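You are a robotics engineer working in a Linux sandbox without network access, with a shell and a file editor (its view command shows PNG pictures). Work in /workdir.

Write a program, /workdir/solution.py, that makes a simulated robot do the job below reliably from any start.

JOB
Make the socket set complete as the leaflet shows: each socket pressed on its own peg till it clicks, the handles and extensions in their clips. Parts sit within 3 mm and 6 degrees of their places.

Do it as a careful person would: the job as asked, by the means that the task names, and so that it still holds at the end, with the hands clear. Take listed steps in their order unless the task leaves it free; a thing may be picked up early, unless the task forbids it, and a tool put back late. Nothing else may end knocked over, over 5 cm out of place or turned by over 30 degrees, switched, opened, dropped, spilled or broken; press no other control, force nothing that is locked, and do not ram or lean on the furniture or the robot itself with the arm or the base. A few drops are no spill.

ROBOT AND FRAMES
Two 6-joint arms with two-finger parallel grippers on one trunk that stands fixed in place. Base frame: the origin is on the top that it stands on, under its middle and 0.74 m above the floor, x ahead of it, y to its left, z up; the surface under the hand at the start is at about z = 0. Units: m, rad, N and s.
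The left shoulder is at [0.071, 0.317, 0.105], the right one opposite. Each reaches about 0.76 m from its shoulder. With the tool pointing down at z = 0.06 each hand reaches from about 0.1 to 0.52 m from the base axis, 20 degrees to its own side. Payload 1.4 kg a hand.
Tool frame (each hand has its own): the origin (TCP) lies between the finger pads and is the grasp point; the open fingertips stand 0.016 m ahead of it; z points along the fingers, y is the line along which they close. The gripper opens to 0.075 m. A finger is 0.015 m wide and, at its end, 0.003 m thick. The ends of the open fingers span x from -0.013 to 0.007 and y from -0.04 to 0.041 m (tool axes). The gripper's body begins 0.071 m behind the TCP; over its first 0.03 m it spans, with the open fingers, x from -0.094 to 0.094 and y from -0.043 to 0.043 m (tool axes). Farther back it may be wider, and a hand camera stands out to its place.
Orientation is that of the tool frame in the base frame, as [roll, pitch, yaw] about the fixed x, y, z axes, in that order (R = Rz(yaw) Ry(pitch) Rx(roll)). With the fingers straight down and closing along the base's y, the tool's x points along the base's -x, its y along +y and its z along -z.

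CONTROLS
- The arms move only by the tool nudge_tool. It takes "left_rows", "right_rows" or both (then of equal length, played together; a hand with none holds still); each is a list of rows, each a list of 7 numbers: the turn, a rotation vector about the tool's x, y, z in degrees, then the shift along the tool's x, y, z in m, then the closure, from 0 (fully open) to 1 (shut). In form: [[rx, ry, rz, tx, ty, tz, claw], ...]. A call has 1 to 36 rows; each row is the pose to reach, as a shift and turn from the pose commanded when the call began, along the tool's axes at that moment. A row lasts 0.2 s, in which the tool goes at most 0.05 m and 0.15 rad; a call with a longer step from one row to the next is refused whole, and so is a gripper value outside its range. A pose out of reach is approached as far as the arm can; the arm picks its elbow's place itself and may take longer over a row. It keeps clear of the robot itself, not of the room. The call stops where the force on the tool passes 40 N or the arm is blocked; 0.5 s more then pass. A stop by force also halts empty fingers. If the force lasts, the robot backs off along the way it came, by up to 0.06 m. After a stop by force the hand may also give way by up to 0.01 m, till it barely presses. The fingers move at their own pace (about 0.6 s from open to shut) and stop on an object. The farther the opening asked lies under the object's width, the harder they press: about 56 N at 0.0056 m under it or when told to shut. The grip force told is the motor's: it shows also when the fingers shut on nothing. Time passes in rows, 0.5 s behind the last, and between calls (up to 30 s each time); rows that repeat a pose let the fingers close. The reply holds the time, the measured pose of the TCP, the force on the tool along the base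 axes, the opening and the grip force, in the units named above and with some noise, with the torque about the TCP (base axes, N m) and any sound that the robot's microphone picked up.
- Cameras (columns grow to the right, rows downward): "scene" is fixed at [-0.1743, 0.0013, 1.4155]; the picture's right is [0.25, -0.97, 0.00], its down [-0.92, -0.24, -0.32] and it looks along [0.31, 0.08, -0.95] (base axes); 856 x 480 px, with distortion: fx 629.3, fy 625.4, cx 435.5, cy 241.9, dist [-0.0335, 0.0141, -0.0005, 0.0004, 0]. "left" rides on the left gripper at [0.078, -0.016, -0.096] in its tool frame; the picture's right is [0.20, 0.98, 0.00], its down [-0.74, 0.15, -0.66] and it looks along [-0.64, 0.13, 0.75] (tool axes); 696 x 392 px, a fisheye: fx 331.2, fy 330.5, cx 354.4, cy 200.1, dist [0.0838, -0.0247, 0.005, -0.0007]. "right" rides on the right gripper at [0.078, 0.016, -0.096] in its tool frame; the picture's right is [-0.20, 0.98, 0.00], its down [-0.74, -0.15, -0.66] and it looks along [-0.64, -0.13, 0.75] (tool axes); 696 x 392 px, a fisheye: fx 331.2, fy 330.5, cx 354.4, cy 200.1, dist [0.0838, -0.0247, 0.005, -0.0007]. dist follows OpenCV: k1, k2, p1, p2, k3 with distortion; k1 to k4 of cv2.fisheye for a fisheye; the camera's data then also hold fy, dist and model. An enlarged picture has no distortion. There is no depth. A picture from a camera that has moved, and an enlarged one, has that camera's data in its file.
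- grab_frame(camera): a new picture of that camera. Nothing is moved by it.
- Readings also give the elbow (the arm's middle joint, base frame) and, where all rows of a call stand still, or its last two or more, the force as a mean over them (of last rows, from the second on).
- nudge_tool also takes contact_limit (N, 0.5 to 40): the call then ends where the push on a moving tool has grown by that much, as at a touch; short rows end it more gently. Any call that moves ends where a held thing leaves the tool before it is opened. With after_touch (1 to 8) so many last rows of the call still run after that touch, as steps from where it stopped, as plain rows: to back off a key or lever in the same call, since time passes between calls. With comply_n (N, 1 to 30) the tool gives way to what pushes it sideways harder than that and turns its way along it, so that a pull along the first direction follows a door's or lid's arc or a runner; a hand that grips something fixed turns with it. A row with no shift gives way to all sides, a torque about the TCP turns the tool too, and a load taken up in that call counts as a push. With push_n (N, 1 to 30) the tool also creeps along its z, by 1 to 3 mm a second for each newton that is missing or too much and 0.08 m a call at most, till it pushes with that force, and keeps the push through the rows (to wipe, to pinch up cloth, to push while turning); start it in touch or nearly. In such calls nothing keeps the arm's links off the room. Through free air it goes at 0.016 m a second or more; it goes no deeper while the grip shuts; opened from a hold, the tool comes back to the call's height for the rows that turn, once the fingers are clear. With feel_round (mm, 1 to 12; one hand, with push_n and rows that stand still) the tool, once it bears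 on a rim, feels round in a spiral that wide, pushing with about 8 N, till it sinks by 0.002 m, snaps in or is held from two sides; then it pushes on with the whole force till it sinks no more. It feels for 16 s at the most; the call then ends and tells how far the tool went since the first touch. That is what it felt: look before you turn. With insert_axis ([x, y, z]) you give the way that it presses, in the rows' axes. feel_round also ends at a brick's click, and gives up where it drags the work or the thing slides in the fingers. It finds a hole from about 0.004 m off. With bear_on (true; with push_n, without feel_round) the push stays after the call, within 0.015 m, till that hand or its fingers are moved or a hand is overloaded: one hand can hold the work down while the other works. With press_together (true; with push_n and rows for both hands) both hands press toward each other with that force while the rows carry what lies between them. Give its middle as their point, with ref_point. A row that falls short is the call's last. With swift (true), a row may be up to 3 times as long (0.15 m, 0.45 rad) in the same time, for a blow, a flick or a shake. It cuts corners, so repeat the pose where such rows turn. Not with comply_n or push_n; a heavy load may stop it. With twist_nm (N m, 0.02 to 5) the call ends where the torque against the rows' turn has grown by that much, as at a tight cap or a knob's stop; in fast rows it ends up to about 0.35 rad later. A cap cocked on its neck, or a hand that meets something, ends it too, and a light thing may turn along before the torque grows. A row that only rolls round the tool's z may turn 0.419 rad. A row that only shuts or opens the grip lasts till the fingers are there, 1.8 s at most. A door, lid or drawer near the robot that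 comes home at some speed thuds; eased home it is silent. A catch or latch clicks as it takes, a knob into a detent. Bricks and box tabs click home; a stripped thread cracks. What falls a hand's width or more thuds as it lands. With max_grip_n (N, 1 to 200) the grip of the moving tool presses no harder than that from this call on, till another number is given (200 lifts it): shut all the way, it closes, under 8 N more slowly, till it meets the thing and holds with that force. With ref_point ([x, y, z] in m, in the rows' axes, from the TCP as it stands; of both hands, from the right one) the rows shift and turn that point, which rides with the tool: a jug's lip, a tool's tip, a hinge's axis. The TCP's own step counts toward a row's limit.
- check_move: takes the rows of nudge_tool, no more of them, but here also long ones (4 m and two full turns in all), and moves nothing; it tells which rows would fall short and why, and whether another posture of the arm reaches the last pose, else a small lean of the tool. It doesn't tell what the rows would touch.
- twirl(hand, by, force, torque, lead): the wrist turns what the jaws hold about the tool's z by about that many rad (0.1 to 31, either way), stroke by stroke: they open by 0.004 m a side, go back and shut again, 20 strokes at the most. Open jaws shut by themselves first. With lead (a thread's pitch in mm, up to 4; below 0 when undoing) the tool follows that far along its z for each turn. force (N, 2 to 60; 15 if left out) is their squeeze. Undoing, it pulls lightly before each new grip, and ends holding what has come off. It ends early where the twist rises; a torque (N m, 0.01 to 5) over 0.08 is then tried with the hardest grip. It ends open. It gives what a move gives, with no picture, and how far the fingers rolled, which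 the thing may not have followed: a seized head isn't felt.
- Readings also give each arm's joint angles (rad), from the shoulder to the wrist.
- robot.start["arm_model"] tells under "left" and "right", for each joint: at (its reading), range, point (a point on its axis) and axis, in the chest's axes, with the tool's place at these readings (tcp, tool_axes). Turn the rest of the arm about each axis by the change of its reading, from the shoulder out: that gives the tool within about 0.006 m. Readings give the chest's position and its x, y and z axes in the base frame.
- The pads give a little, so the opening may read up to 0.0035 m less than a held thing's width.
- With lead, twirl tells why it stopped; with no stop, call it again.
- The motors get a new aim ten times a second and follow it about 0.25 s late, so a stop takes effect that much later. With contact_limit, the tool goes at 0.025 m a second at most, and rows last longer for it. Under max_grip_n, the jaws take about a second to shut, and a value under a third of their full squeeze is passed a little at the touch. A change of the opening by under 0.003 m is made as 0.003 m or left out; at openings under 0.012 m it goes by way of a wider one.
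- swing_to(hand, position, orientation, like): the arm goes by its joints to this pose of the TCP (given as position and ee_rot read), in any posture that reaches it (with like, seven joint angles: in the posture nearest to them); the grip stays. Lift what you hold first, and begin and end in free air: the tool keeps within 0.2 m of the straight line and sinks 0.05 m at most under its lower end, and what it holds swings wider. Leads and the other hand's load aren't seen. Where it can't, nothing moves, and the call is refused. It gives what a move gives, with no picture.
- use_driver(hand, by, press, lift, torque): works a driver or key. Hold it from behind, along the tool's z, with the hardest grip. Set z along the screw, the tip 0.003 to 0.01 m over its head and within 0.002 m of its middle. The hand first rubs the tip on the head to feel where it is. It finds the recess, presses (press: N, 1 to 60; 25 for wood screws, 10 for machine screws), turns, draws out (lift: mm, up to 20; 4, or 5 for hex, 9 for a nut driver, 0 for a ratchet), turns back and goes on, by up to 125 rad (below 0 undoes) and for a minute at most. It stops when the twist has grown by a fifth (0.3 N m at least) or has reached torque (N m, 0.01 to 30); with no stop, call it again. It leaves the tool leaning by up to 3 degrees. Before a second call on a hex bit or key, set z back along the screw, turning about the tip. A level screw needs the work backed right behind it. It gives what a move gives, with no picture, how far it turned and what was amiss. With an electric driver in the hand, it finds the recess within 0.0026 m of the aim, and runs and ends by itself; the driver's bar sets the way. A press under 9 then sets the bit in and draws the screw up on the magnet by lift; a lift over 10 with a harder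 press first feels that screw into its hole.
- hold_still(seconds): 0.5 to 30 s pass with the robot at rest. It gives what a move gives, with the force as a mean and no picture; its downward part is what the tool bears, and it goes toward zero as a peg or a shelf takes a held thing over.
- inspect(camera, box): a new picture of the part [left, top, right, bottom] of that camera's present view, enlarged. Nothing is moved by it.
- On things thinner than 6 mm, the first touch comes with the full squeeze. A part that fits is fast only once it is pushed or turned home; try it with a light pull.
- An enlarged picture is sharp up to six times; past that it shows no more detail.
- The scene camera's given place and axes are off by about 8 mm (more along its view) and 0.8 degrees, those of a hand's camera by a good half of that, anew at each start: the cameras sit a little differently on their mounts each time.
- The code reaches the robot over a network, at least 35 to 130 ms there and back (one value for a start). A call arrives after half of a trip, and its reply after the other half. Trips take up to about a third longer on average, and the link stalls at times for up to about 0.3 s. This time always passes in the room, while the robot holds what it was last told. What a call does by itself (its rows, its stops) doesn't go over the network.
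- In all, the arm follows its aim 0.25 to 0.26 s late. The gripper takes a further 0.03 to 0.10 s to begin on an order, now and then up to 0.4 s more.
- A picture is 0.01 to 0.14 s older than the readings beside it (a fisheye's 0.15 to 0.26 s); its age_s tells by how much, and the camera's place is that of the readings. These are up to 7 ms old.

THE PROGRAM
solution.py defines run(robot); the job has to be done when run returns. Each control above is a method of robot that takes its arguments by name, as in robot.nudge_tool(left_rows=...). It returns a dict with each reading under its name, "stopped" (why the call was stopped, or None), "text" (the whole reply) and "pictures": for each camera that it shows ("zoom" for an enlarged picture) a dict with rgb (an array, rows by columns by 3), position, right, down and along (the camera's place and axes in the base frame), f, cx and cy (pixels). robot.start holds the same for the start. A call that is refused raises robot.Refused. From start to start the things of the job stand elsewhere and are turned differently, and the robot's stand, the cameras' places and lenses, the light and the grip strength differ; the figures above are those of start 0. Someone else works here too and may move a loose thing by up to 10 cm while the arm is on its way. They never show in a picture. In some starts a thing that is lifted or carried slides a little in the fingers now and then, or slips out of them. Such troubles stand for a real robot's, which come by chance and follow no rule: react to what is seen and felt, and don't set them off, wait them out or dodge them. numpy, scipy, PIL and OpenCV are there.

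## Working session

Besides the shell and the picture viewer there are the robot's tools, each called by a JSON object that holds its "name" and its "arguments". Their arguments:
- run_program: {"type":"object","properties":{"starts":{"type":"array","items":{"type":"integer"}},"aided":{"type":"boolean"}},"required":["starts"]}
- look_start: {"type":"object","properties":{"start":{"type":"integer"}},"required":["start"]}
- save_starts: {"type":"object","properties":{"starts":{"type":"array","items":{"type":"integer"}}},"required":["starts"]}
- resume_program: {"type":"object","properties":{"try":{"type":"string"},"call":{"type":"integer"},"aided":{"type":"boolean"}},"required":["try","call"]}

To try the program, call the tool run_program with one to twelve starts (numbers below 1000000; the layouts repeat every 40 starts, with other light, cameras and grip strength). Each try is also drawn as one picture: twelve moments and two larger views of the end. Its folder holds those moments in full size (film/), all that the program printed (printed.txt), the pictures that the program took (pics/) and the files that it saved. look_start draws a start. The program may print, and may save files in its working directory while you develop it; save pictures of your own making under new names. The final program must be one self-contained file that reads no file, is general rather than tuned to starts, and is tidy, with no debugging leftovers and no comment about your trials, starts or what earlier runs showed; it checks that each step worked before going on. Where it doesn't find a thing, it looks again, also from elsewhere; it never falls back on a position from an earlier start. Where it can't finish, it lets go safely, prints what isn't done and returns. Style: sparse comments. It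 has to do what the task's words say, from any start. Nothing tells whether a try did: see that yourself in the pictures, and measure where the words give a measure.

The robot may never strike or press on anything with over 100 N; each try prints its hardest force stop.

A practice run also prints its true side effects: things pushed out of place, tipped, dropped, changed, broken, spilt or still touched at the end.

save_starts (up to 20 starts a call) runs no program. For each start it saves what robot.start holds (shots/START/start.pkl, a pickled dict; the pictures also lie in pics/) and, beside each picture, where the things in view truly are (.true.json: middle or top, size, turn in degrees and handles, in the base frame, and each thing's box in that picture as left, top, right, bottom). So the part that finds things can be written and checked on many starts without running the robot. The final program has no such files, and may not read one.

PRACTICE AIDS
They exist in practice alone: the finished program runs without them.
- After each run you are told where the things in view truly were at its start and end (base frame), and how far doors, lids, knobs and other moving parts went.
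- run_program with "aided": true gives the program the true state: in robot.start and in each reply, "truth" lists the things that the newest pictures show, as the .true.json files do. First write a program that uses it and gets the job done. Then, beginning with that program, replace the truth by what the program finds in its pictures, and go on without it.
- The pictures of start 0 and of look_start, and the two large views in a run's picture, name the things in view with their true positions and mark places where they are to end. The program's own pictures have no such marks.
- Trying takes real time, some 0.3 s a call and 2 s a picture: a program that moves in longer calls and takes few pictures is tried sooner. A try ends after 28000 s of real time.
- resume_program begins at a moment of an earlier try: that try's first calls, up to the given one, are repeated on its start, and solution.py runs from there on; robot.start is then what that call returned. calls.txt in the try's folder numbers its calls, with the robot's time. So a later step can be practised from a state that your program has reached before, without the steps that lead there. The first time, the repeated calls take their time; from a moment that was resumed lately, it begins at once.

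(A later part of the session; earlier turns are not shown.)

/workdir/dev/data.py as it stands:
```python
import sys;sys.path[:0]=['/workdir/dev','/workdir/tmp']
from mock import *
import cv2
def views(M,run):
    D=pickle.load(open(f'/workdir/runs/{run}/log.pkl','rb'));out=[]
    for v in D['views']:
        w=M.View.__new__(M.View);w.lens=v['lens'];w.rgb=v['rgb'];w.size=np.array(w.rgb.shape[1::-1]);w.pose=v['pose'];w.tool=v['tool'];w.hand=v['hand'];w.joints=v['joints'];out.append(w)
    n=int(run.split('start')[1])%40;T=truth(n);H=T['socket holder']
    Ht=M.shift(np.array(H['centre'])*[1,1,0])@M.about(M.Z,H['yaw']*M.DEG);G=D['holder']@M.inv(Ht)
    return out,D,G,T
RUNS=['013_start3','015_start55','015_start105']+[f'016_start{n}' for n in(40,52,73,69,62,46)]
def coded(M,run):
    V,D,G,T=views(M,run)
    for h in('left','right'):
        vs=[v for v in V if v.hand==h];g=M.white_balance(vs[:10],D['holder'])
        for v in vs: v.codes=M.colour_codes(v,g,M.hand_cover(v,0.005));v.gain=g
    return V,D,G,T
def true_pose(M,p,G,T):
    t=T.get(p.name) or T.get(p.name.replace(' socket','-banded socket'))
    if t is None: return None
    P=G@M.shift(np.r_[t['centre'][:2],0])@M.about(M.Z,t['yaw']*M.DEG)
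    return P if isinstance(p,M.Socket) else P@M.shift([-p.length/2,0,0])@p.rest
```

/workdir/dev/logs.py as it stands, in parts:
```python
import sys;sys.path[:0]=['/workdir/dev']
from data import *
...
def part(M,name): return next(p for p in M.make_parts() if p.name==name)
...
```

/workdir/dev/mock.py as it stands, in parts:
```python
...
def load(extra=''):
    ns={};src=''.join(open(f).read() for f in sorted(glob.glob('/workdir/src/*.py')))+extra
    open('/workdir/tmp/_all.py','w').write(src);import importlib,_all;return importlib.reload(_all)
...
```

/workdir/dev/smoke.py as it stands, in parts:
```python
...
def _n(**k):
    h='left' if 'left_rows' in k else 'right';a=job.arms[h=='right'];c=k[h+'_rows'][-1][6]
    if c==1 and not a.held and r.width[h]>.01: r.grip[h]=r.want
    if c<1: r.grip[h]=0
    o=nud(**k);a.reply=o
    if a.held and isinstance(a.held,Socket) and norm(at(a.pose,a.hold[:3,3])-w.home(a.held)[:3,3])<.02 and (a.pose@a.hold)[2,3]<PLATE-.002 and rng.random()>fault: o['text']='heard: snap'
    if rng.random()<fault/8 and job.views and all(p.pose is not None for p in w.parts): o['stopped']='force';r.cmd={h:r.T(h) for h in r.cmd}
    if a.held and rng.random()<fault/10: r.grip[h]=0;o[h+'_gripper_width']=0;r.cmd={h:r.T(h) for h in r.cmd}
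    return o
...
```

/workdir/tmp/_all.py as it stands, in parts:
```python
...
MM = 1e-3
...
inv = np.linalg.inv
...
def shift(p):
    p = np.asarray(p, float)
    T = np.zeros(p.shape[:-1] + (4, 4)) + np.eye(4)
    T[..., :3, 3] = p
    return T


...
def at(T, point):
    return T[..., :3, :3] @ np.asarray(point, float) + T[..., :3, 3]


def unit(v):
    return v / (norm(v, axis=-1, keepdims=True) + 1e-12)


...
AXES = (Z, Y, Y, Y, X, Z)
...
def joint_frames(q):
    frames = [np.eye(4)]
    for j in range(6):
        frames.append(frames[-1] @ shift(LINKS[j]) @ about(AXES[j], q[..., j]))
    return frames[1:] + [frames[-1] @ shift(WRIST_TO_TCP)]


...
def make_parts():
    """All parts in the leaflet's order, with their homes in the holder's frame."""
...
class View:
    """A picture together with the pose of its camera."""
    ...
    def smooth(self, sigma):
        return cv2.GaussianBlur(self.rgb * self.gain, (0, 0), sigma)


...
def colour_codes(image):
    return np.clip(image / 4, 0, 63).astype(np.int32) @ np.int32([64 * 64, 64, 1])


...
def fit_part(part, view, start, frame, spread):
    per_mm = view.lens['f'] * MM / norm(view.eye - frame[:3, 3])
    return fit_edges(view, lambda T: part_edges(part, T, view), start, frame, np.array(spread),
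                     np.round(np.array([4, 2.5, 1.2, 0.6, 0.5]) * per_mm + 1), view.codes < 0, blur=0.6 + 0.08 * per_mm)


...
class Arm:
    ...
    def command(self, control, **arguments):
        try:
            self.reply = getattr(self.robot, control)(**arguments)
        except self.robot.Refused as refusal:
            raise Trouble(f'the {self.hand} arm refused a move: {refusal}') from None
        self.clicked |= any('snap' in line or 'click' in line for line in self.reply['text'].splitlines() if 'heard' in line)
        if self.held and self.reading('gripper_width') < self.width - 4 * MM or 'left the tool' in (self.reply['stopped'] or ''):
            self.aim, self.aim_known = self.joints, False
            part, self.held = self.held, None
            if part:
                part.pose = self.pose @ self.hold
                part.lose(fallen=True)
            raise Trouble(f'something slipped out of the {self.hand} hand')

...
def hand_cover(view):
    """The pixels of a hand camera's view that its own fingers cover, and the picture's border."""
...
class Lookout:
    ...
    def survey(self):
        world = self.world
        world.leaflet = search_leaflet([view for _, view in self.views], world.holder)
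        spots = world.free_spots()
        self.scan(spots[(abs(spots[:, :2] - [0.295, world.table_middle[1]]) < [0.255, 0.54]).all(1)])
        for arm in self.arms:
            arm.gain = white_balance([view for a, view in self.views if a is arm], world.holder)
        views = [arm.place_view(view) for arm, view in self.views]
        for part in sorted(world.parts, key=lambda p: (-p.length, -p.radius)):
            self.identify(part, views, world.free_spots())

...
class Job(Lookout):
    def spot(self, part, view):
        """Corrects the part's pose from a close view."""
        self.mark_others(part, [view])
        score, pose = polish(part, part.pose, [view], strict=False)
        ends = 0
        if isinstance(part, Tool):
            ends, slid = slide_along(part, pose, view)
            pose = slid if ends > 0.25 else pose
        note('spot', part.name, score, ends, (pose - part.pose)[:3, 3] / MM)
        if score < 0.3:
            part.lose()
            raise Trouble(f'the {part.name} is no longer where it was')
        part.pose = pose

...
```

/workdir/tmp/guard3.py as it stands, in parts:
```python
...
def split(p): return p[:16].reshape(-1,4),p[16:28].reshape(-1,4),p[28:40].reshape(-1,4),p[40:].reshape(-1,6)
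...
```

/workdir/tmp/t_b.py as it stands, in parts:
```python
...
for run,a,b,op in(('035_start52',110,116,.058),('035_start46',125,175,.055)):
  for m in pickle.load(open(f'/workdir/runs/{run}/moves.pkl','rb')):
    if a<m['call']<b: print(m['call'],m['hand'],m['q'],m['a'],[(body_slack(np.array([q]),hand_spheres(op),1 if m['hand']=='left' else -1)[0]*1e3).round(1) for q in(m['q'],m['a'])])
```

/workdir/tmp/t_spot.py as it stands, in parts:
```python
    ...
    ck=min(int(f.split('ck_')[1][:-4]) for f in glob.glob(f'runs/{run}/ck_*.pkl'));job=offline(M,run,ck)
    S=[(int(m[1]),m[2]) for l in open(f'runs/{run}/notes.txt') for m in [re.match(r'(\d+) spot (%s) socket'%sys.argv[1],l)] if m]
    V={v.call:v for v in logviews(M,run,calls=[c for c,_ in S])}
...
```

```bash
cd /workdir; cat > ev.sh <<'EOF'
#!/bin/bash
# ev.sh RUNPREFIX : the unusual events of each run
for d in /workdir/runs/$1*; do echo "== $(basename $d)"; python - $d <<'PY'
import sys,re
last='';out=[];n=0;leg=''
for l in open(sys.argv[1]+'/notes.txt'):
    l=re.sub(' +',' ',l.strip());c,_,t=l.partition(' ');s=None
    if t.startswith('LEG'):
        leg=t[4:];n=0
        if 'rest' in t and 'socket' in t: s=t
    elif t.startswith('down'):
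        n+=1
        if n>1: s=f'retry{n} '+leg.split(' socket')[0]
    elif t.startswith(('TROUBLE','TOUR','NO WAY')): s=t.replace('TROUBLE ','T ').replace('the ','').replace('is no longer where it was','gone').replace('something slipped out of','slip')[:70]
    elif t.startswith('TEXT') and re.sub(r'TEXT \w+ ','',t)!='heard: snap': s=re.sub(r'TEXT \w+ ','',t)[:70]
    elif t.startswith('identify'):
        v=re.findall(r'[\d.]+',t)
        if int(c)>140 or not v or float(v[0])<5.5 or (len(v)>1 and float(v[1])>.75*float(v[0])): s='id '+t[9:].replace(' socket','')
    elif t.startswith('check'):
        v=[float(x) for x in t.split()[1:]]
        if v[0]<.45 or abs(v[1])>2.2: s=t
    if s: out.append(c+' '+s)
print('; '.join(out)[:int(sys.argv[2]) if len(sys.argv)>2 else 1900])
PY
done
EOF
chmod +x ev.sh; ./ev.sh 040
```

```text
== 040_start44
121 id ratchet handle [7.7, 6.0]; 121 id long extension [9.5, 7.4]; 121 id short extension [9.0, 7.2]; 121 id white [7.5, 5.7]; 169 stopped in row 15 (left hand): the held thing left the tool; the comma; 169 T slip left hand; 180 id yellow []; 206 id yellow [7.2, 4.1, 1.6, 1.5]; 206 LEG yellow socket left 9.22 rest; 217 LEG yellow socket left 9.61 rest; 303 stopped in row 5 (right hand): the held thing left the tool; the comma; 303 T slip right hand; 320 id blue [8.1, 4.4, 2.4, 2.2, 2.1]; 341 retry2 blue; 392 T brown socket gone; 406 id brown [6.9, 2.6]; 465 retry2 black; 532 retry2 deep yellow; 539 retry3 deep yellow; 549 retry4 deep yellow; 561 retry5 deep yellow; 573 retry6 deep yellow; 580 retry7 deep yellow; 582 T deep yellow socket does not click home; 589 T deep yellow socket gone; 603 id deep yellow [8.0, 3.4, 2.2, 2.2]; 668 retry2 deep blue; 716 check 0.64 -10.0; 812 check 0.47 4.0; 816 check 0.67 4.0; 818 check 0.47 3.0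; 845 stopped in row 5 (left hand): the held thing left the tool; the comman; 845 T slip left hand; 862 id spinner handle []; 899 id spinner handle []; 1000 id spinner handle [1.2]
== 040_start61
118 id ratchet handle [7.8, 6.3]; 118 id long extension [8.9, 6.7]; 118 id white [5.6, 4.8]; 118 id black [8.0, 6.3]; 147 retry2 red; 193 retry2 yellow; 242 retry2 teal; 249 retry3 teal; 256 retry4 teal; 263 retry5 teal; 273 retry6 teal; 281 retry7 teal; 283 T teal socket does not click home; 313 retry2 teal; 323 retry3 teal; 333 retry4 teal; 342 retry5 teal; 350 retry6 teal; 361 retry7 teal; 363 T teal socket does not click home; 390 retry2 teal; 397 retry3 teal; 409 retry4 teal; 416 retry5 teal; 425 retry6 teal; 437 retry7 teal; 439 T teal socket does not click home; 474 retry2 teal; 500 LEG purple socket left 13.1 rest; 555 retry2 pink; 581 retry2 brown; 586 LEG deep yellow socket right 14.3 rest; 599 NO WAY white socket [154.0, -300.9, 19.0]; 705 right hand out of reach, approached as far as the arm can: row 2 (row ; 707 right hand out of reach, approached as far as the arm can: row 1 (row ; 707 T right arm stopped: short of its aim; 829 check 0.66 3.0; 844 NO WAY white socket [154.0, -300.9, 19.0]; 871 NO WAY white socket [154.0, -300.9, 19.0]
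== 040_start76
123 id long extension [9.2, 7.1]; 123 LEG deep red socket left 14.61 rest; 135 NO WAY red socket [135.3, 280.2, 21.0]; 135 LEG orange socket right 13.05 rest; 256 retry2 blue; 324 retry2 brown; 329 LEG white socket right 14.36 rest; 404 retry2 grey; 490 retry2 deep blue; 497 retry3 deep blue; 505 retry4 deep blue; 620 check 0.49 -8.0; 626 stopped in row 5 (left hand): the held thing left the tool; the comman; 626 T slip left hand; 639 id red [7.5, 2.9, 2.9, 2.2, 1.7]; 661 retry2 red; 669 retry3 red; 693 check 0.53 5.0
== 040_start86
120 id ratchet handle [7.5, 5.9]; 120 id long extension [9.2, 7.4]; 144 retry2 red; 246 retry2 teal; 253 retry3 teal; 262 retry4 teal; 274 retry5 teal; 286 retry6 teal; 298 retry7 teal; 300 T teal socket does not click home; 371 retry2 purple; 378 retry3 purple; 481 retry2 black; 492 retry3 black; 531 stopped in row 3 (right hand): the held thing left the tool; the comma; 531 T slip right hand; 542 id deep red []; 569 id deep red []; 665 id deep red []; 692 retry2 deep yellow; 875 check 0.6 -6.0; 925 id deep red []; 952 id deep red []
== 040_start92
125 id long extension [8.9, 7.0]; 125 LEG deep red socket left 14.62 rest; 163 retry2 red; 172 retry3 red; 179 retry4 red; 186 retry5 red; 198 retry6 red; 205 retry7 red; 207 T red socket does not click home; 231 LEG orange socket right 13.75 rest; 287 retry2 yellow; 318 retry2 green; 465 retry2 black; 577 retry2 deep blue; 584 retry3 deep blue
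== 040_start95
117 id long extension [8.9, 7.4]; 117 id short extension [7.8, 6.3]; 117 id grey [6.9, 5.2]; 250 T pink socket gone; 260 id pink [4.1, 3.3]; 286 id pink [2.9, 2.8]; 382 id pink [2.5, 2.5]; 443 retry2 black; 452 retry3 black; 467 retry4 black; 555 stopped in row 24 (right hand): the held thing left the tool; the comm; 555 T slip right hand; 566 id deep blue [1.1]; 594 id deep blue []; 687 id deep blue []; 693 stopped in row 5 (left hand): the held thing left the tool; the comman; 693 T slip left hand; 713 id ratchet handle [8.3, 5.9]; 768 check 0.37 3.0; 774 T missed short extension; 789 id short extension [2.3, 1.9]; 817 id short extension [6.4, 6.4]; 817 NO WAY short extension [450.6, -385.0, 8.6]; 888 check 0.64 4.0; 927 id pink [2.8, 2.7]; 953 id pink [3.1, 3.0]
```

```bash
cd /workdir && cat > tmp/seat.py <<'EOF'
import sys,re,glob,numpy as np
rows=[]
for d in sorted(glob.glob('/workdir/runs/%s*'%sys.argv[1])):
    cur=None
    for l in open(d+'/notes.txt'):
        l=re.sub(' +',' ',l.strip());c,_,t=l.partition(' ');v=[float(x) for x in re.findall(r'-?\d+\.\d+',t)]
        if t.startswith('LEG'): name=t[4:].split(' socket')[0];n=0;sock='socket' in t
        elif t.startswith('hold '): hold=v
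        elif t.startswith('down') and sock:
            n+=1;cur=dict(run=d[-2:],c=int(c),name=name,n=n,down=v,hold=hold,foot=None,push=[],snap=False);rows.append(cur)
        elif t.startswith('foot'): cur['foot']=v
        elif t.startswith('push'): cur['push'].append(v)
        elif 'snap' in t and cur: cur['snap']=True
if __name__=='__main__':
  f=lambda v:','.join(f'{x:.1f}' for x in v)
  for r in rows:
    if eval(sys.argv[2]): F=r['foot'] or [0]*12;print(r['run'],r['c'],r['name'],r['n'],'D',f(r['down'][:3]),'F',round(r['down'][5]),'ft',f(F[:3]),'pass',f(F[5:6]),'x',f([np.hypot(*F[3:5])]),'far',F[6],'off',f(F[7:9]),'s',f(F[9:]),'P',[round(p[3]) for p in r['push']],'SNAP'*r['snap'])
EOF
python tmp/seat.py 040 "(r['run'],r['name']) in (('61','teal'),('92','red'),('44','deep yellow')) and r['c'] not in range(300,440)"; python - <<'EOF'
import sys;sys.argv=['','040'];sys.path[:0]=['/workdir/tmp']
from seat import *
np.set_printoptions(precision=1,suppress=True,linewidth=200)
for nm,R in(('snap',[r for r in rows if r['snap'] and r['foot']]),('no',[r for r in rows if not r['snap'] and r['foot']])):
    A=np.array([[r['down'][2],r['down'][5],r['foot'][2],r['foot'][5],np.hypot(*r['foot'][3:5])] for r in R]);print(nm,len(R),'down z,F,foot z,passing,across');print(np.percentile(A,[0,5,25,50,75,95,100],axis=0).T)
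EOF
```

```text
44 525 deep yellow 1 D 0.1,-0.2,8.1 F 4 ft 0.0,0.7,8.2 pass 8.8 x 0.4 far -6.46 off -2.6,-2.7 s 0.4,0.5,-0.7 P [] 
44 532 deep yellow 2 D 1.3,0.7,13.7 F 5 ft 1.7,0.8,14.0 pass 15.7 x 0.9 far 1.36 off 2.2,1.5 s 0.4,0.5,-0.7 P [] 
44 539 deep yellow 3 D -1.5,-0.6,8.7 F 5 ft -0.7,-0.1,9.0 pass 8.5 x 0.5 far -5.35 off -2.9,-2.9 s 0.4,0.5,-0.7 P [] 
44 549 deep yellow 4 D 0.3,1.3,16.1 F 6 ft 1.2,1.5,16.7 pass 18.7 x 0.0 far 5.13 off 3.4,4.3 s 0.4,0.5,-0.7 P [] 
44 561 deep yellow 5 D -0.3,-0.8,8.6 F 4 ft -0.2,0.4,9.1 pass 9.3 x 0.5 far -5.41 off -2.5,-2.5 s 0.4,0.5,-0.7 P [] 
44 573 deep yellow 6 D 6.9,14.8,14.6 F 10 ft 8.7,14.7,15.2 pass 30.9 x 1.9 far 3.23 off 10.2,16.6 s 0.4,0.6,-0.7 P [] 
44 580 deep yellow 7 D 0.0,1.2,8.4 F 1 ft 0.3,1.2,9.4 pass 10.6 x 0.5 far -4.95 off -1.8,-1.5 s 0.4,0.5,-0.7 P [] 
44 619 deep yellow 1 D 0.1,0.4,7.7 F 3 ft -0.1,0.5,8.1 pass 8.4 x 0.4 far -6.71 off -2.9,-3.1 s 0.4,0.5,-0.7 P [2, -4] SNAP
61 235 teal 1 D 0.2,0.9,8.8 F 3 ft 0.2,0.0,8.7 pass 8.7 x 0.2 far -7.88 off -0.7,6.6 s 0.1,-0.8,-0.5 P [] 
61 242 teal 2 D 0.8,-0.5,14.3 F 4 ft -0.1,-1.0,14.0 pass 14.6 x 0.2 far 1.91 off 0.2,-2.6 s 0.1,-0.8,-0.5 P [] 
61 249 teal 3 D -1.0,0.1,10.9 F 4 ft -2.2,-1.2,13.3 pass 13.9 x 2.4 far 0.59 off -2.2,-1.7 s 0.1,-0.8,-0.5 P [] 
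61 256 teal 4 D -0.0,-1.2,12.1 F 4 ft 1.1,-2.0,14.2 pass 15.5 x 0.8 far 2.26 off 1.4,-3.9 s 0.1,-0.8,-0.5 P [] 
61 263 teal 5 D -0.0,0.9,5.8 F 2 ft 0.3,-0.6,8.5 pass 8.9 x 0.2 far -8.53 off -0.7,6.5 s 0.1,-0.8,-0.5 P [] 
61 273 teal 6 D 2.6,-1.1,16.0 F 4 ft 3.3,-2.3,15.6 pass 17.3 x 2.9 far 4.99 off 3.9,-6.5 s 0.1,-0.8,-0.5 P [] 
61 281 teal 7 D -0.8,-0.2,6.8 F 2 ft 0.3,-1.1,8.8 pass 9.5 x 0.2 far -7.87 off -0.5,5.5 s 0.1,-0.8,-0.5 P [] 
61 462 teal 1 D 0.8,-1.5,7.3 F 2 ft 0.2,-2.7,8.0 pass 9.6 x 0.1 far -9.57 off -0.9,5.3 s 0.1,-0.8,-0.5 P [] 
61 474 teal 2 D -0.8,3.5,8.8 F 3 ft -0.2,2.5,9.4 pass 7.8 x 0.2 far -6.82 off -1.0,8.2 s 0.1,-0.8,-0.5 P [3, -3] SNAP
92 151 red 1 D -0.3,-1.1,8.1 F 5 ft 0.5,-1.2,8.3 pass 13.4 x 0.1 far -4.87 off -0.1,-0.2 s 0.1,-0.2,-1.0 P [] 
92 163 red 2 D -0.0,0.5,14.1 F 12 ft -0.3,0.2,14.5 pass 13.1 x 0.1 far 1.55 off -0.1,-0.1 s 0.1,-0.2,-1.0 P [] 
92 172 red 3 D 1.2,-1.6,8.3 F 5 ft 0.5,-0.6,8.7 pass 12.2 x 0.1 far -4.42 off -0.0,0.2 s 0.1,-0.2,-1.0 P [] 
92 179 red 4 D 0.6,-1.0,11.5 F 8 ft 0.2,0.0,12.6 pass 12.9 x 0.1 far -0.41 off 0.1,0.1 s 0.1,-0.2,-1.0 P [] 
92 186 red 5 D 0.4,-0.0,11.7 F 6 ft 0.7,-0.3,11.3 pass 13.9 x 0.4 far -1.73 off 0.5,0.1 s 0.1,-0.2,-1.0 P [] 
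92 198 red 6 D 1.3,0.4,14.0 F 10 ft -0.0,1.2,14.8 pass 10.1 x 0.6 far 1.89 off 0.2,0.9 s 0.1,-0.2,-1.0 P [] 
92 205 red 7 D 1.5,0.6,13.2 F 9 ft 0.0,1.0,13.7 pass 10.1 x 0.4 far 0.73 off 0.1,0.8 s 0.1,-0.2,-1.0 P [] 
92 226 red 1 D -0.5,-0.2,6.2 F 4 ft -0.3,0.2,6.2 pass 6.0 x 0.2 far -10.59 off -8.4,-0.6 s 0.8,0.1,-0.6 P [-1] SNAP
snap 92 down z,F,foot z,passing,across
[[-0.6  4.6  5.3  6.   6.7  8.5  9.8]
 [-1.1  3.9  5.6  6.7  7.4  8.3  9.8]
 [-1.7  4.7  5.4  6.1  6.9  8.   9.7]
 [-3.7  5.1  5.7  6.7  7.5  8.4  8.4]
 [ 0.   0.1  0.2  0.3  0.4  0.7  0.9]]
no 72 down z,F,foot z,passing,across
[[ 5.6  6.5  7.4 10.  12.1 15.6 17.2]
 [ 0.4  2.1  3.1  4.5  8.9 11.9 13.4]
 [ 6.4  6.7  8.2 10.6 13.3 15.6 17.5]
 [ 6.   6.9  8.9  9.8 13.5 17.  30.9]
 [ 0.   0.1  0.2  0.4  0.9  2.1  3. ]]
```

```bash
cd /workdir && cat > tmp/stiff.py <<'EOF'
import sys,re;sys.path[:0]=['/workdir/dev']
from logs import *
M=load();from _all import *
np.set_printoptions(precision=2,suppress=True,linewidth=200)
ALL=[]
for run in sorted(glob.glob('runs/040*')):
    D={d['call']:d for d in pickle.load(open(f'{run}/moves.pkl','rb'))};ks=sorted(D)
    P=[int(l.split()[0]) for l in open(run+'/notes.txt') if ' push 10' in l];E=[];Tq=[];DQ=[];FF=[]
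    for c in P:
        b=D[c];a=D[ks[ks.index(c)-1]]
        fr=joint_frames(b['q']);p=at(fr[-1],b['hold'][:3,3]);F=np.subtract(b['F'],a['F'])
        Tq.append([-f[:3,:3]@ax@np.cross(p-f[:3,3],F*[0,0,1]) for f,ax in zip(fr,AXES)]);E.append((b['a']-b['q'])-(a['a']-a['q']));DQ.append(b['q']-a['q']);FF.append(F)
        ALL.append((b['a']-b['q'],[-f[:3,:3]@ax@np.cross(p-f[:3,3],np.array(b['F'])*[0,0,1]) for f,ax in zip(fr,AXES)]))
    E,Tq=np.array(E),np.array(Tq)
    k=(E*Tq).sum(0)/(E*E).sum(0);print(run[-2:],len(E),'K',k,'rms E',np.sqrt((E**2).mean(0))*1e3,'res',(Tq-k*E).std(0),'dF',np.mean(FF,0),np.std(FF,0))
E,T=map(np.array,zip(*ALL))
for j in range(1,5): print(j,np.linalg.lstsq(np.c_[E[:,j],np.sign(E[:,j])],T[:,j],rcond=None)[0])
EOF
python tmp/stiff.py; python tmp/seat.py 040 "not r['snap'] and r['n']==1 and r['run']!='61'" | cut -c1-150
```

```text
44 16 K [ 0.   69.23 81.39  8.15 11.56  2.78] rms E [ 3.2  48.02 36.94 59.14  5.    3.84] res [0.   0.56 0.62 0.16 0.03 0.01] dF [-0.31 -0.18 10.73] [1.72 1.54 1.31]
61 16 K [ 0.   72.26 76.89  8.48 11.77  2.72] rms E [ 1.57 54.15 36.47 48.08 13.03  5.  ] res [0.   0.7  1.12 0.22 0.07 0.02] dF [-0.39  0.14 11.19] [1.83 1.82 1.25]
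76 16 K [ 0.   64.68 81.04  7.1  12.61 -0.02] rms E [ 1.88 61.32 36.04 55.33 16.58  3.55] res [0.   0.87 0.61 0.14 0.04 0.01] dF [-1.69 -0.09 10.57] [2.19 2.83 1.53]
86 16 K [ 0.   58.25 78.13  7.01 12.72  2.48] rms E [ 2.   71.62 35.52 64.3  23.02  4.02] res [0.   0.82 0.72 0.12 0.07 0.02] dF [-3.21  0.84  9.82] [2.32 4.08 1.73]
92 16 K [ 0.   68.15 82.68  8.11 13.62 -0.12] rms E [ 1.5  57.3  36.33 57.22  4.09  1.75] res [0.   0.86 0.85 0.15 0.02 0.01] dF [-1.65  0.69 10.98] [1.39 2.43 1.98]
95 17 K [ 0.   76.55 85.22  8.55 10.29  1.13] rms E [ 2.43 41.46 38.18 50.99 11.59  2.84] res [0.   0.35 0.4  0.18 0.04 0.01] dF [-0.75 -0.25 11.72] [1.45 1.03 1.39]
1 [83.48  0.27]
2 [76.98  0.31]
3 [24.19 -0.03]
4 [18.9 -0.1]
44 334 blue 1 D -2.0,1.3,10.9 F 11 ft -2.4,0.7,11.3 pass 8.7 x 1.4 far -2.15 off -3.3,1.8 s 0.4,-0.5,-0.8 P [] 
44 458 black 1 D -3.6,0.1,10.4 F 13 ft -3.0,0.5,10.9 pass 7.2 x 0.9 far -2.61 off -4.6,0.2 s 0.6,0.1,-0.8 P [] 
44 525 deep yellow 1 D 0.1,-0.2,8.1 F 4 ft 0.0,0.7,8.2 pass 8.8 x 0.4 far -6.46 off -2.6,-2.7 s 0.4,0.5,-0.7 P [] 
44 659 deep blue 1 D -0.4,1.9,9.8 F 11 ft -0.5,1.3,10.3 pass 8.6 x 0.8 far -3.22 off -2.0,2.2 s 0.5,-0.3,-0.8 P [] 
76 249 blue 1 D 0.1,-1.8,9.6 F 9 ft 1.8,-1.4,10.5 pass 10.4 x 2.3 far -3.93 off 0.1,-3.9 s 0.4,0.6,-0.6 P [] 
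76 317 brown 1 D -2.4,0.5,11.2 F 13 ft -2.6,0.6,12.0 pass 8.9 x 0.7 far -1.25 off -3.4,0.5 s 0.6,0.0,-0.8 P [] 
76 396 grey 1 D -0.4,0.5,5.6 F 2 ft 1.1,1.4,6.9 pass 8.6 x 0.1 far -9.09 off -3.6,-3.4 s 0.5,0.5,-0.7 P [] 
76 483 deep blue 1 D 0.7,-0.6,6.9 F 3 ft 1.4,-1.8,7.2 pass 9.5 x 0.4 far -8.05 off -1.4,3.0 s 0.4,-0.6,-0.7 P [] 
76 652 red 1 D 0.4,1.4,6.9 F 5 ft 0.7,1.2,6.5 pass 10.1 x 0.3 far -6.91 off 0.1,-1.2 s 0.1,0.3,-0.9 P [] 
86 132 red 1 D 0.7,1.2,7.1 F 3 ft 1.6,0.2,7.2 pass 9.3 x 0.1 far -7.38 off -2.9,-0.2 s 0.6,0.0,-0.8 P [] 
86 234 teal 1 D 1.1,-0.8,7.4 F 4 ft 0.9,-1.1,8.2 pass 9.3 x 0.4 far -7.34 off -1.3,4.0 s 0.3,-0.7,-0.7 P [] 
86 363 purple 1 D 0.1,0.0,8.1 F 3 ft -0.0,0.3,8.8 pass 8.7 x 0.1 far -7.9 off -3.6,6.0 s 0.5,-0.7,-0.5 P [] 
86 470 black 1 D -1.1,0.7,7.2 F 3 ft -0.8,0.1,7.6 pass 6.6 x 0.1 far -6.94 off -5.0,1.3 s 0.6,-0.2,-0.8 P [6, 5, 1] 
86 680 deep yellow 1 D 0.6,0.2,6.6 F 4 ft 1.0,1.0,6.8 pass 8.6 x 0.8 far -7.4 off -3.0,0.1 s 0.5,0.1,-0.8 P [] 
92 151 red 1 D -0.3,-1.1,8.1 F 5 ft 0.5,-1.2,8.3 pass 13.4 x 0.1 far -4.87 off -0.1,-0.2 s 0.1,-0.2,-1.0 P [] 
92 280 yellow 1 D -1.1,1.5,10.6 F 10 ft -1.4,1.6,11.3 pass 8.8 x 0.1 far -2.24 off -2.4,2.6 s 0.5,-0.5,-0.8 P [] 
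92 311 green 1 D -0.0,0.9,7.6 F 3 ft 0.5,2.0,8.0 pass 9.7 x 0.6 far -7.49 off -2.4,-2.8 s 0.4,0.6,-0.7 P [] 
92 453 black 1 D -0.6,0.7,10.5 F 12 ft -0.4,0.3,10.6 pass 10.0 x 0.2 far -3.05 off -2.3,0.8 s 0.6,-0.1,-0.8 P [] 
92 570 deep blue 1 D -2.2,0.2,10.8 F 10 ft -0.6,0.2,10.8 pass 10.2 x 0.3 far -3.07 off -2.1,1.7 s 0.5,-0.5,-0.7 P [] 
95 433 black 1 D -1.1,0.5,6.5 F 11 ft -0.5,0.2,6.5 pass 6.1 x 0.4 far -9.37 off -6.4,-3.1 s 0.6,0.3,-0.7 P [1] 
```

```bash
cd /workdir && python - <<'EOF'
import sys;sys.argv=['','040'];sys.path[:0]=['/workdir/tmp']
from seat import *
import collections
np.set_printoptions(precision=1,suppress=True,linewidth=200)
B=collections.defaultdict(list);R=collections.defaultdict(list)
for r in rows:
    F=r['foot']
    if r['n']==1 and F and abs(F[11])<.88:
        s=np.array(F[9:]);e=-(np.array(F[:2])@s[:2])/(s[:2]@s[:2])
        if r['down'][5]>8.9 and F[2]>9.5: B[r['name']].append(f'[{F[6]:.1f}]')
        else: B[r['name']].append(f'{e:.1f}');R[r['run']].append(e)
for k,v in B.items(): print(k,*v)
print({k:(round(np.mean(v),1),round(np.std(v),1)) for k,v in R.items()})
EOF
cat > tmp/sagfit.py <<'EOF'
import sys,re;sys.path[:0]=['/workdir/dev']
from logs import *
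M=load();from _all import *
import collections
np.set_printoptions(precision=2,suppress=True,linewidth=200)
P={p.name:p for p in make_parts()};K=np.array([80,80,80,10,10,10.]);A=collections.defaultdict(list)
for run in sorted(glob.glob('runs/040*')):
    D=pickle.load(open(f'{run}/moves.pkl','rb'))
    for hand in('left','right'):
        rows=[]
        for d in D:
            if d['hand']!=hand or abs(d['F'][2])>12: continue
            mv=d['q']-d['q0'];E=d['a']-d['q'];tq=np.zeros(6)
            if d['held']:
                fr=joint_frames(d['q']);p=at(fr[-1]@d['hold'],Z*P[d['held']].balance)
                if p[2]+.105<.033: continue
                tq=np.array([f[:3,:3]@ax@np.cross(p-f[:3,3],Z) for f,ax in zip(fr,AXES)])
            rows.append((d['held'],np.where(abs(mv)>.01,np.sign(mv),0),E,tq))
        for j in range(1,6):
            for sg in(-1,1):
                base=np.median([E[j] for h,s,E,t in rows if h is None and s[j]==sg])
                for h,s,E,t in rows:
                    if h and s[j]==sg: A[h,j].append((E[j]-base,t[j]/K[j]))
for n,p in P.items():
    o=[]
    for j in range(1,6):
        e,t=np.array(A[n,j]).T;w=np.median(e/t*1) if 0 else (e@t)/(t@t)
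        for _ in range(5): u=1/(1+((e-w*t)/.005)**2);w=(u*e)@t/((u*t)@t)
        o.append(w)
    if p.weight>.9 or n[0]=='w': print(n,round(p.weight,2),np.array(o))
EOF
python tmp/sagfit.py
```

```text
red 0.4 -1.0 -2.7 0.3 -0.5
orange -1.2 -0.0 -2.5 -0.0 0.3
yellow 0.2 -2.5 -1.5 0.2 [-2.2] 0.1
green -1.7 0.2 -0.1 -0.6 -2.7 0.2
teal 0.3 -0.0 -4.5 -3.3 -3.4 -1.2 -1.8 0.2 -2.3 -0.1
blue [-2.1] -1.5 0.2 -0.7 -1.7 -2.6
purple 0.1 0.3 0.0 0.3 0.3 -0.1
pink -0.3 1.7 -0.6 0.1 0.2
brown 0.7 -3.4 [-1.2] 0.7 -1.7 0.0
white -1.4 -2.2 0.4 -2.1 -0.1
black [-2.6] -3.7 -0.4 1.2 [-3.0] 0.5
grey -0.1 0.5 -2.5 -2.4 0.1 -4.2
deep red -1.3 -0.5 -3.1 -0.5 -1.5
deep yellow -0.9 -0.5 -0.5 -0.5 -2.3 -0.9 -0.3
deep green -0.2 -2.9 -0.4 -0.8 -1.4 -0.7
deep blue [-3.2] -4.8 -3.2 -0.6 [-3.1]
{'44': (np.float64(-0.4), np.float64(0.7)), '61': (np.float64(-1.6), np.float64(1.9)), '76': (np.float64(-1.3), np.float64(1.2)), '86': (np.float64(-0.6), np.float64(1.2)), '92': (np.float64(-0.9), np.float64(1.0)), '95': (np.float64(-0.6), np.float64(1.3))}
red socket 2.43 [2.1  2.22 2.82 2.55 1.38]
orange socket 2.23 [ 1.6   1.72  2.92  2.47 -3.76]
yellow socket 1.96 [1.26 1.78 1.83 2.43 0.21]
green socket 1.71 [ 0.96  0.6   1.84  0.42 -4.39]
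teal socket 1.4 [1.25 0.49 1.2  1.15 1.18]
blue socket 1.12 [0.76 1.05 0.94 1.98 5.85]
purple socket 0.91 [1.55 0.05 1.21 0.29 3.67]
white socket 0.65 [ 0.24  0.34  0.78 -2.87  4.  ]
deep red socket 2.33 [ 1.81  2.01  1.63  1.3  -2.62]
deep yellow socket 1.93 [ 1.03  1.34  1.5   0.35 -2.87]
deep green socket 1.57 [ 0.81  0.7   1.36 -0.2  -6.68]
deep blue socket 1.06 [0.73 1.01 1.19 0.45 3.96]
ratchet handle 3.43 [  4.23   3.84   0.97  -1.01 -31.31]
short extension 1.03 [ 1.42  1.07  0.59  1.12 -5.72]
spinner handle 1.39 [1.33 1.42 0.81 1.43 1.35]
long extension 1.74 [2.09 2.04 2.58 1.9  1.18]
```

```bash
cd /workdir && cat > tmp/hd2.py <<'EOF'
import sys;pre=sys.argv[1];sys.argv=['',pre];sys.path[:0]=['/workdir/tmp','/workdir/dev']
from seat import *
from logs import *
M=load();from _all import *
out=[]
for run in sorted(glob.glob(f'runs/{pre}*')):
    L=pickle.load(open(run+'/log.pkl','rb'))
    for r in rows:
        if r['run']!=run[-2:] or r['n']>1 or not r['foot'] or abs(r['foot'][11])>.88: continue
        F=r['foot'];s=np.array(F[9:]);blocked=r['down'][5]>8.9 and F[2]>9.5
        e=F[6] if blocked else -(np.array(F[:2])@s[:2])/(s[:2]@s[:2])
        z=[d for d in L if d['zoom'] and d['call']<r['c']][-1];f=next(d for d in L if d['call']>r['c'])
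        out.append(dict(run=r['run'],zoom=z,foot=f,e=e,blocked=blocked,D=r['down'],s=s))
pickle.dump(out,open(f'tmp/hd_{pre}.pkl','wb'));print(len(out))
EOF
python tmp/hd2.py 040; cat > tmp/he2.py <<'EOF'
import sys;sys.path[:0]=['/workdir/dev']
from logs import *
M=load();from _all import *
np.set_printoptions(precision=1,suppress=True,linewidth=200)
def mk(d):
    v=View.__new__(View);v.__dict__.update(d);v.rgb=cv2.imdecode(d['png'],1);v.size=np.array(v.rgb.shape[1::-1]);v.codes=v.backdrop=np.where(hand_cover(v),-1,colour_codes(v.smooth(0.6)));return v
S=pickle.load(open('tmp/hd_040.pkl','rb'))
for d in S:
    d['v']=v=mk(d['zoom']);d['p']=part(M,v.held);d['used']=d['foot']['hold'];eye=at(inv(v.tool),v.eye);d['u']=unit(d['used'][:3,3]-eye)
    d['true']=d['used'][:3,3]+d['u']*d['e']*MM;d['down']=inv(d['foot']['tool'])[:3,2]
def err(d,hold):
    m=hold[:3,3]-d['true'];m=m-d['down']*(m@d['down']);h=unit(d['u']-d['down']*(d['u']@d['down']));return m@h/MM
if __name__=='__main__':
    A=np.array([[err(d,d['v'].hold),err(d,d['used']),np.array(d['D'][:2])@unit(d['s'][:2]),d['s'][2]] for d in S]);print(A.mean(0),A.std(0));print(np.round(np.corrcoef(A.T),2).tolist())
    for name,sp,it in(('now',[3,1.5,2,10,12,10],1),('twice',[3,1.5,2,10,12,10],2),('loose',[8,1.5,8,10,12,10],2),('loose+tilt',[8,1.5,8,10,30,10],2),('stiff tilt',[8,1.5,8,5,5,10],2)):
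        E=[]
        for d in S:
            v=d['v'];T=v.tool@v.hold
            for _ in range(it): T=fit_part(d['p'],v,T,v.tool@shift(Z*.008),np.array(sp)*MM).pose
            E.append(err(d,inv(v.tool)@T))
        print(name,np.round([np.mean(E),np.std(E)],2),np.percentile(E,[0,5,25,50,75,95,100]))
EOF
python tmp/he2.py
```

```text
95
[ 1.4  0.7  0.  -0.7] [1.6 1.  1.1 0.1]
[[1.0, 0.27, 0.29, 0.26], [0.27, 1.0, 0.54, 0.2], [0.29, 0.54, 1.0, 0.24], [0.26, 0.2, 0.24, 1.0]]
now [0.8 1.1] [-2.4 -0.3 -0.   0.5  1.4  2.3  6.1]
twice [0.6 1.1] [-1.6 -0.4 -0.2  0.2  1.4  2.3  6.3]
loose [0.6 2.1] [-10.2  -0.4  -0.2   0.1   1.5   2.9   8.6]
loose+tilt [0.7 2. ] [-10.3  -0.5  -0.2   0.2   1.7   3.7   6.3]
stiff tilt [0.9 2. ] [-10.1  -0.4   0.    1.1   1.6   3.1   8.1]
```

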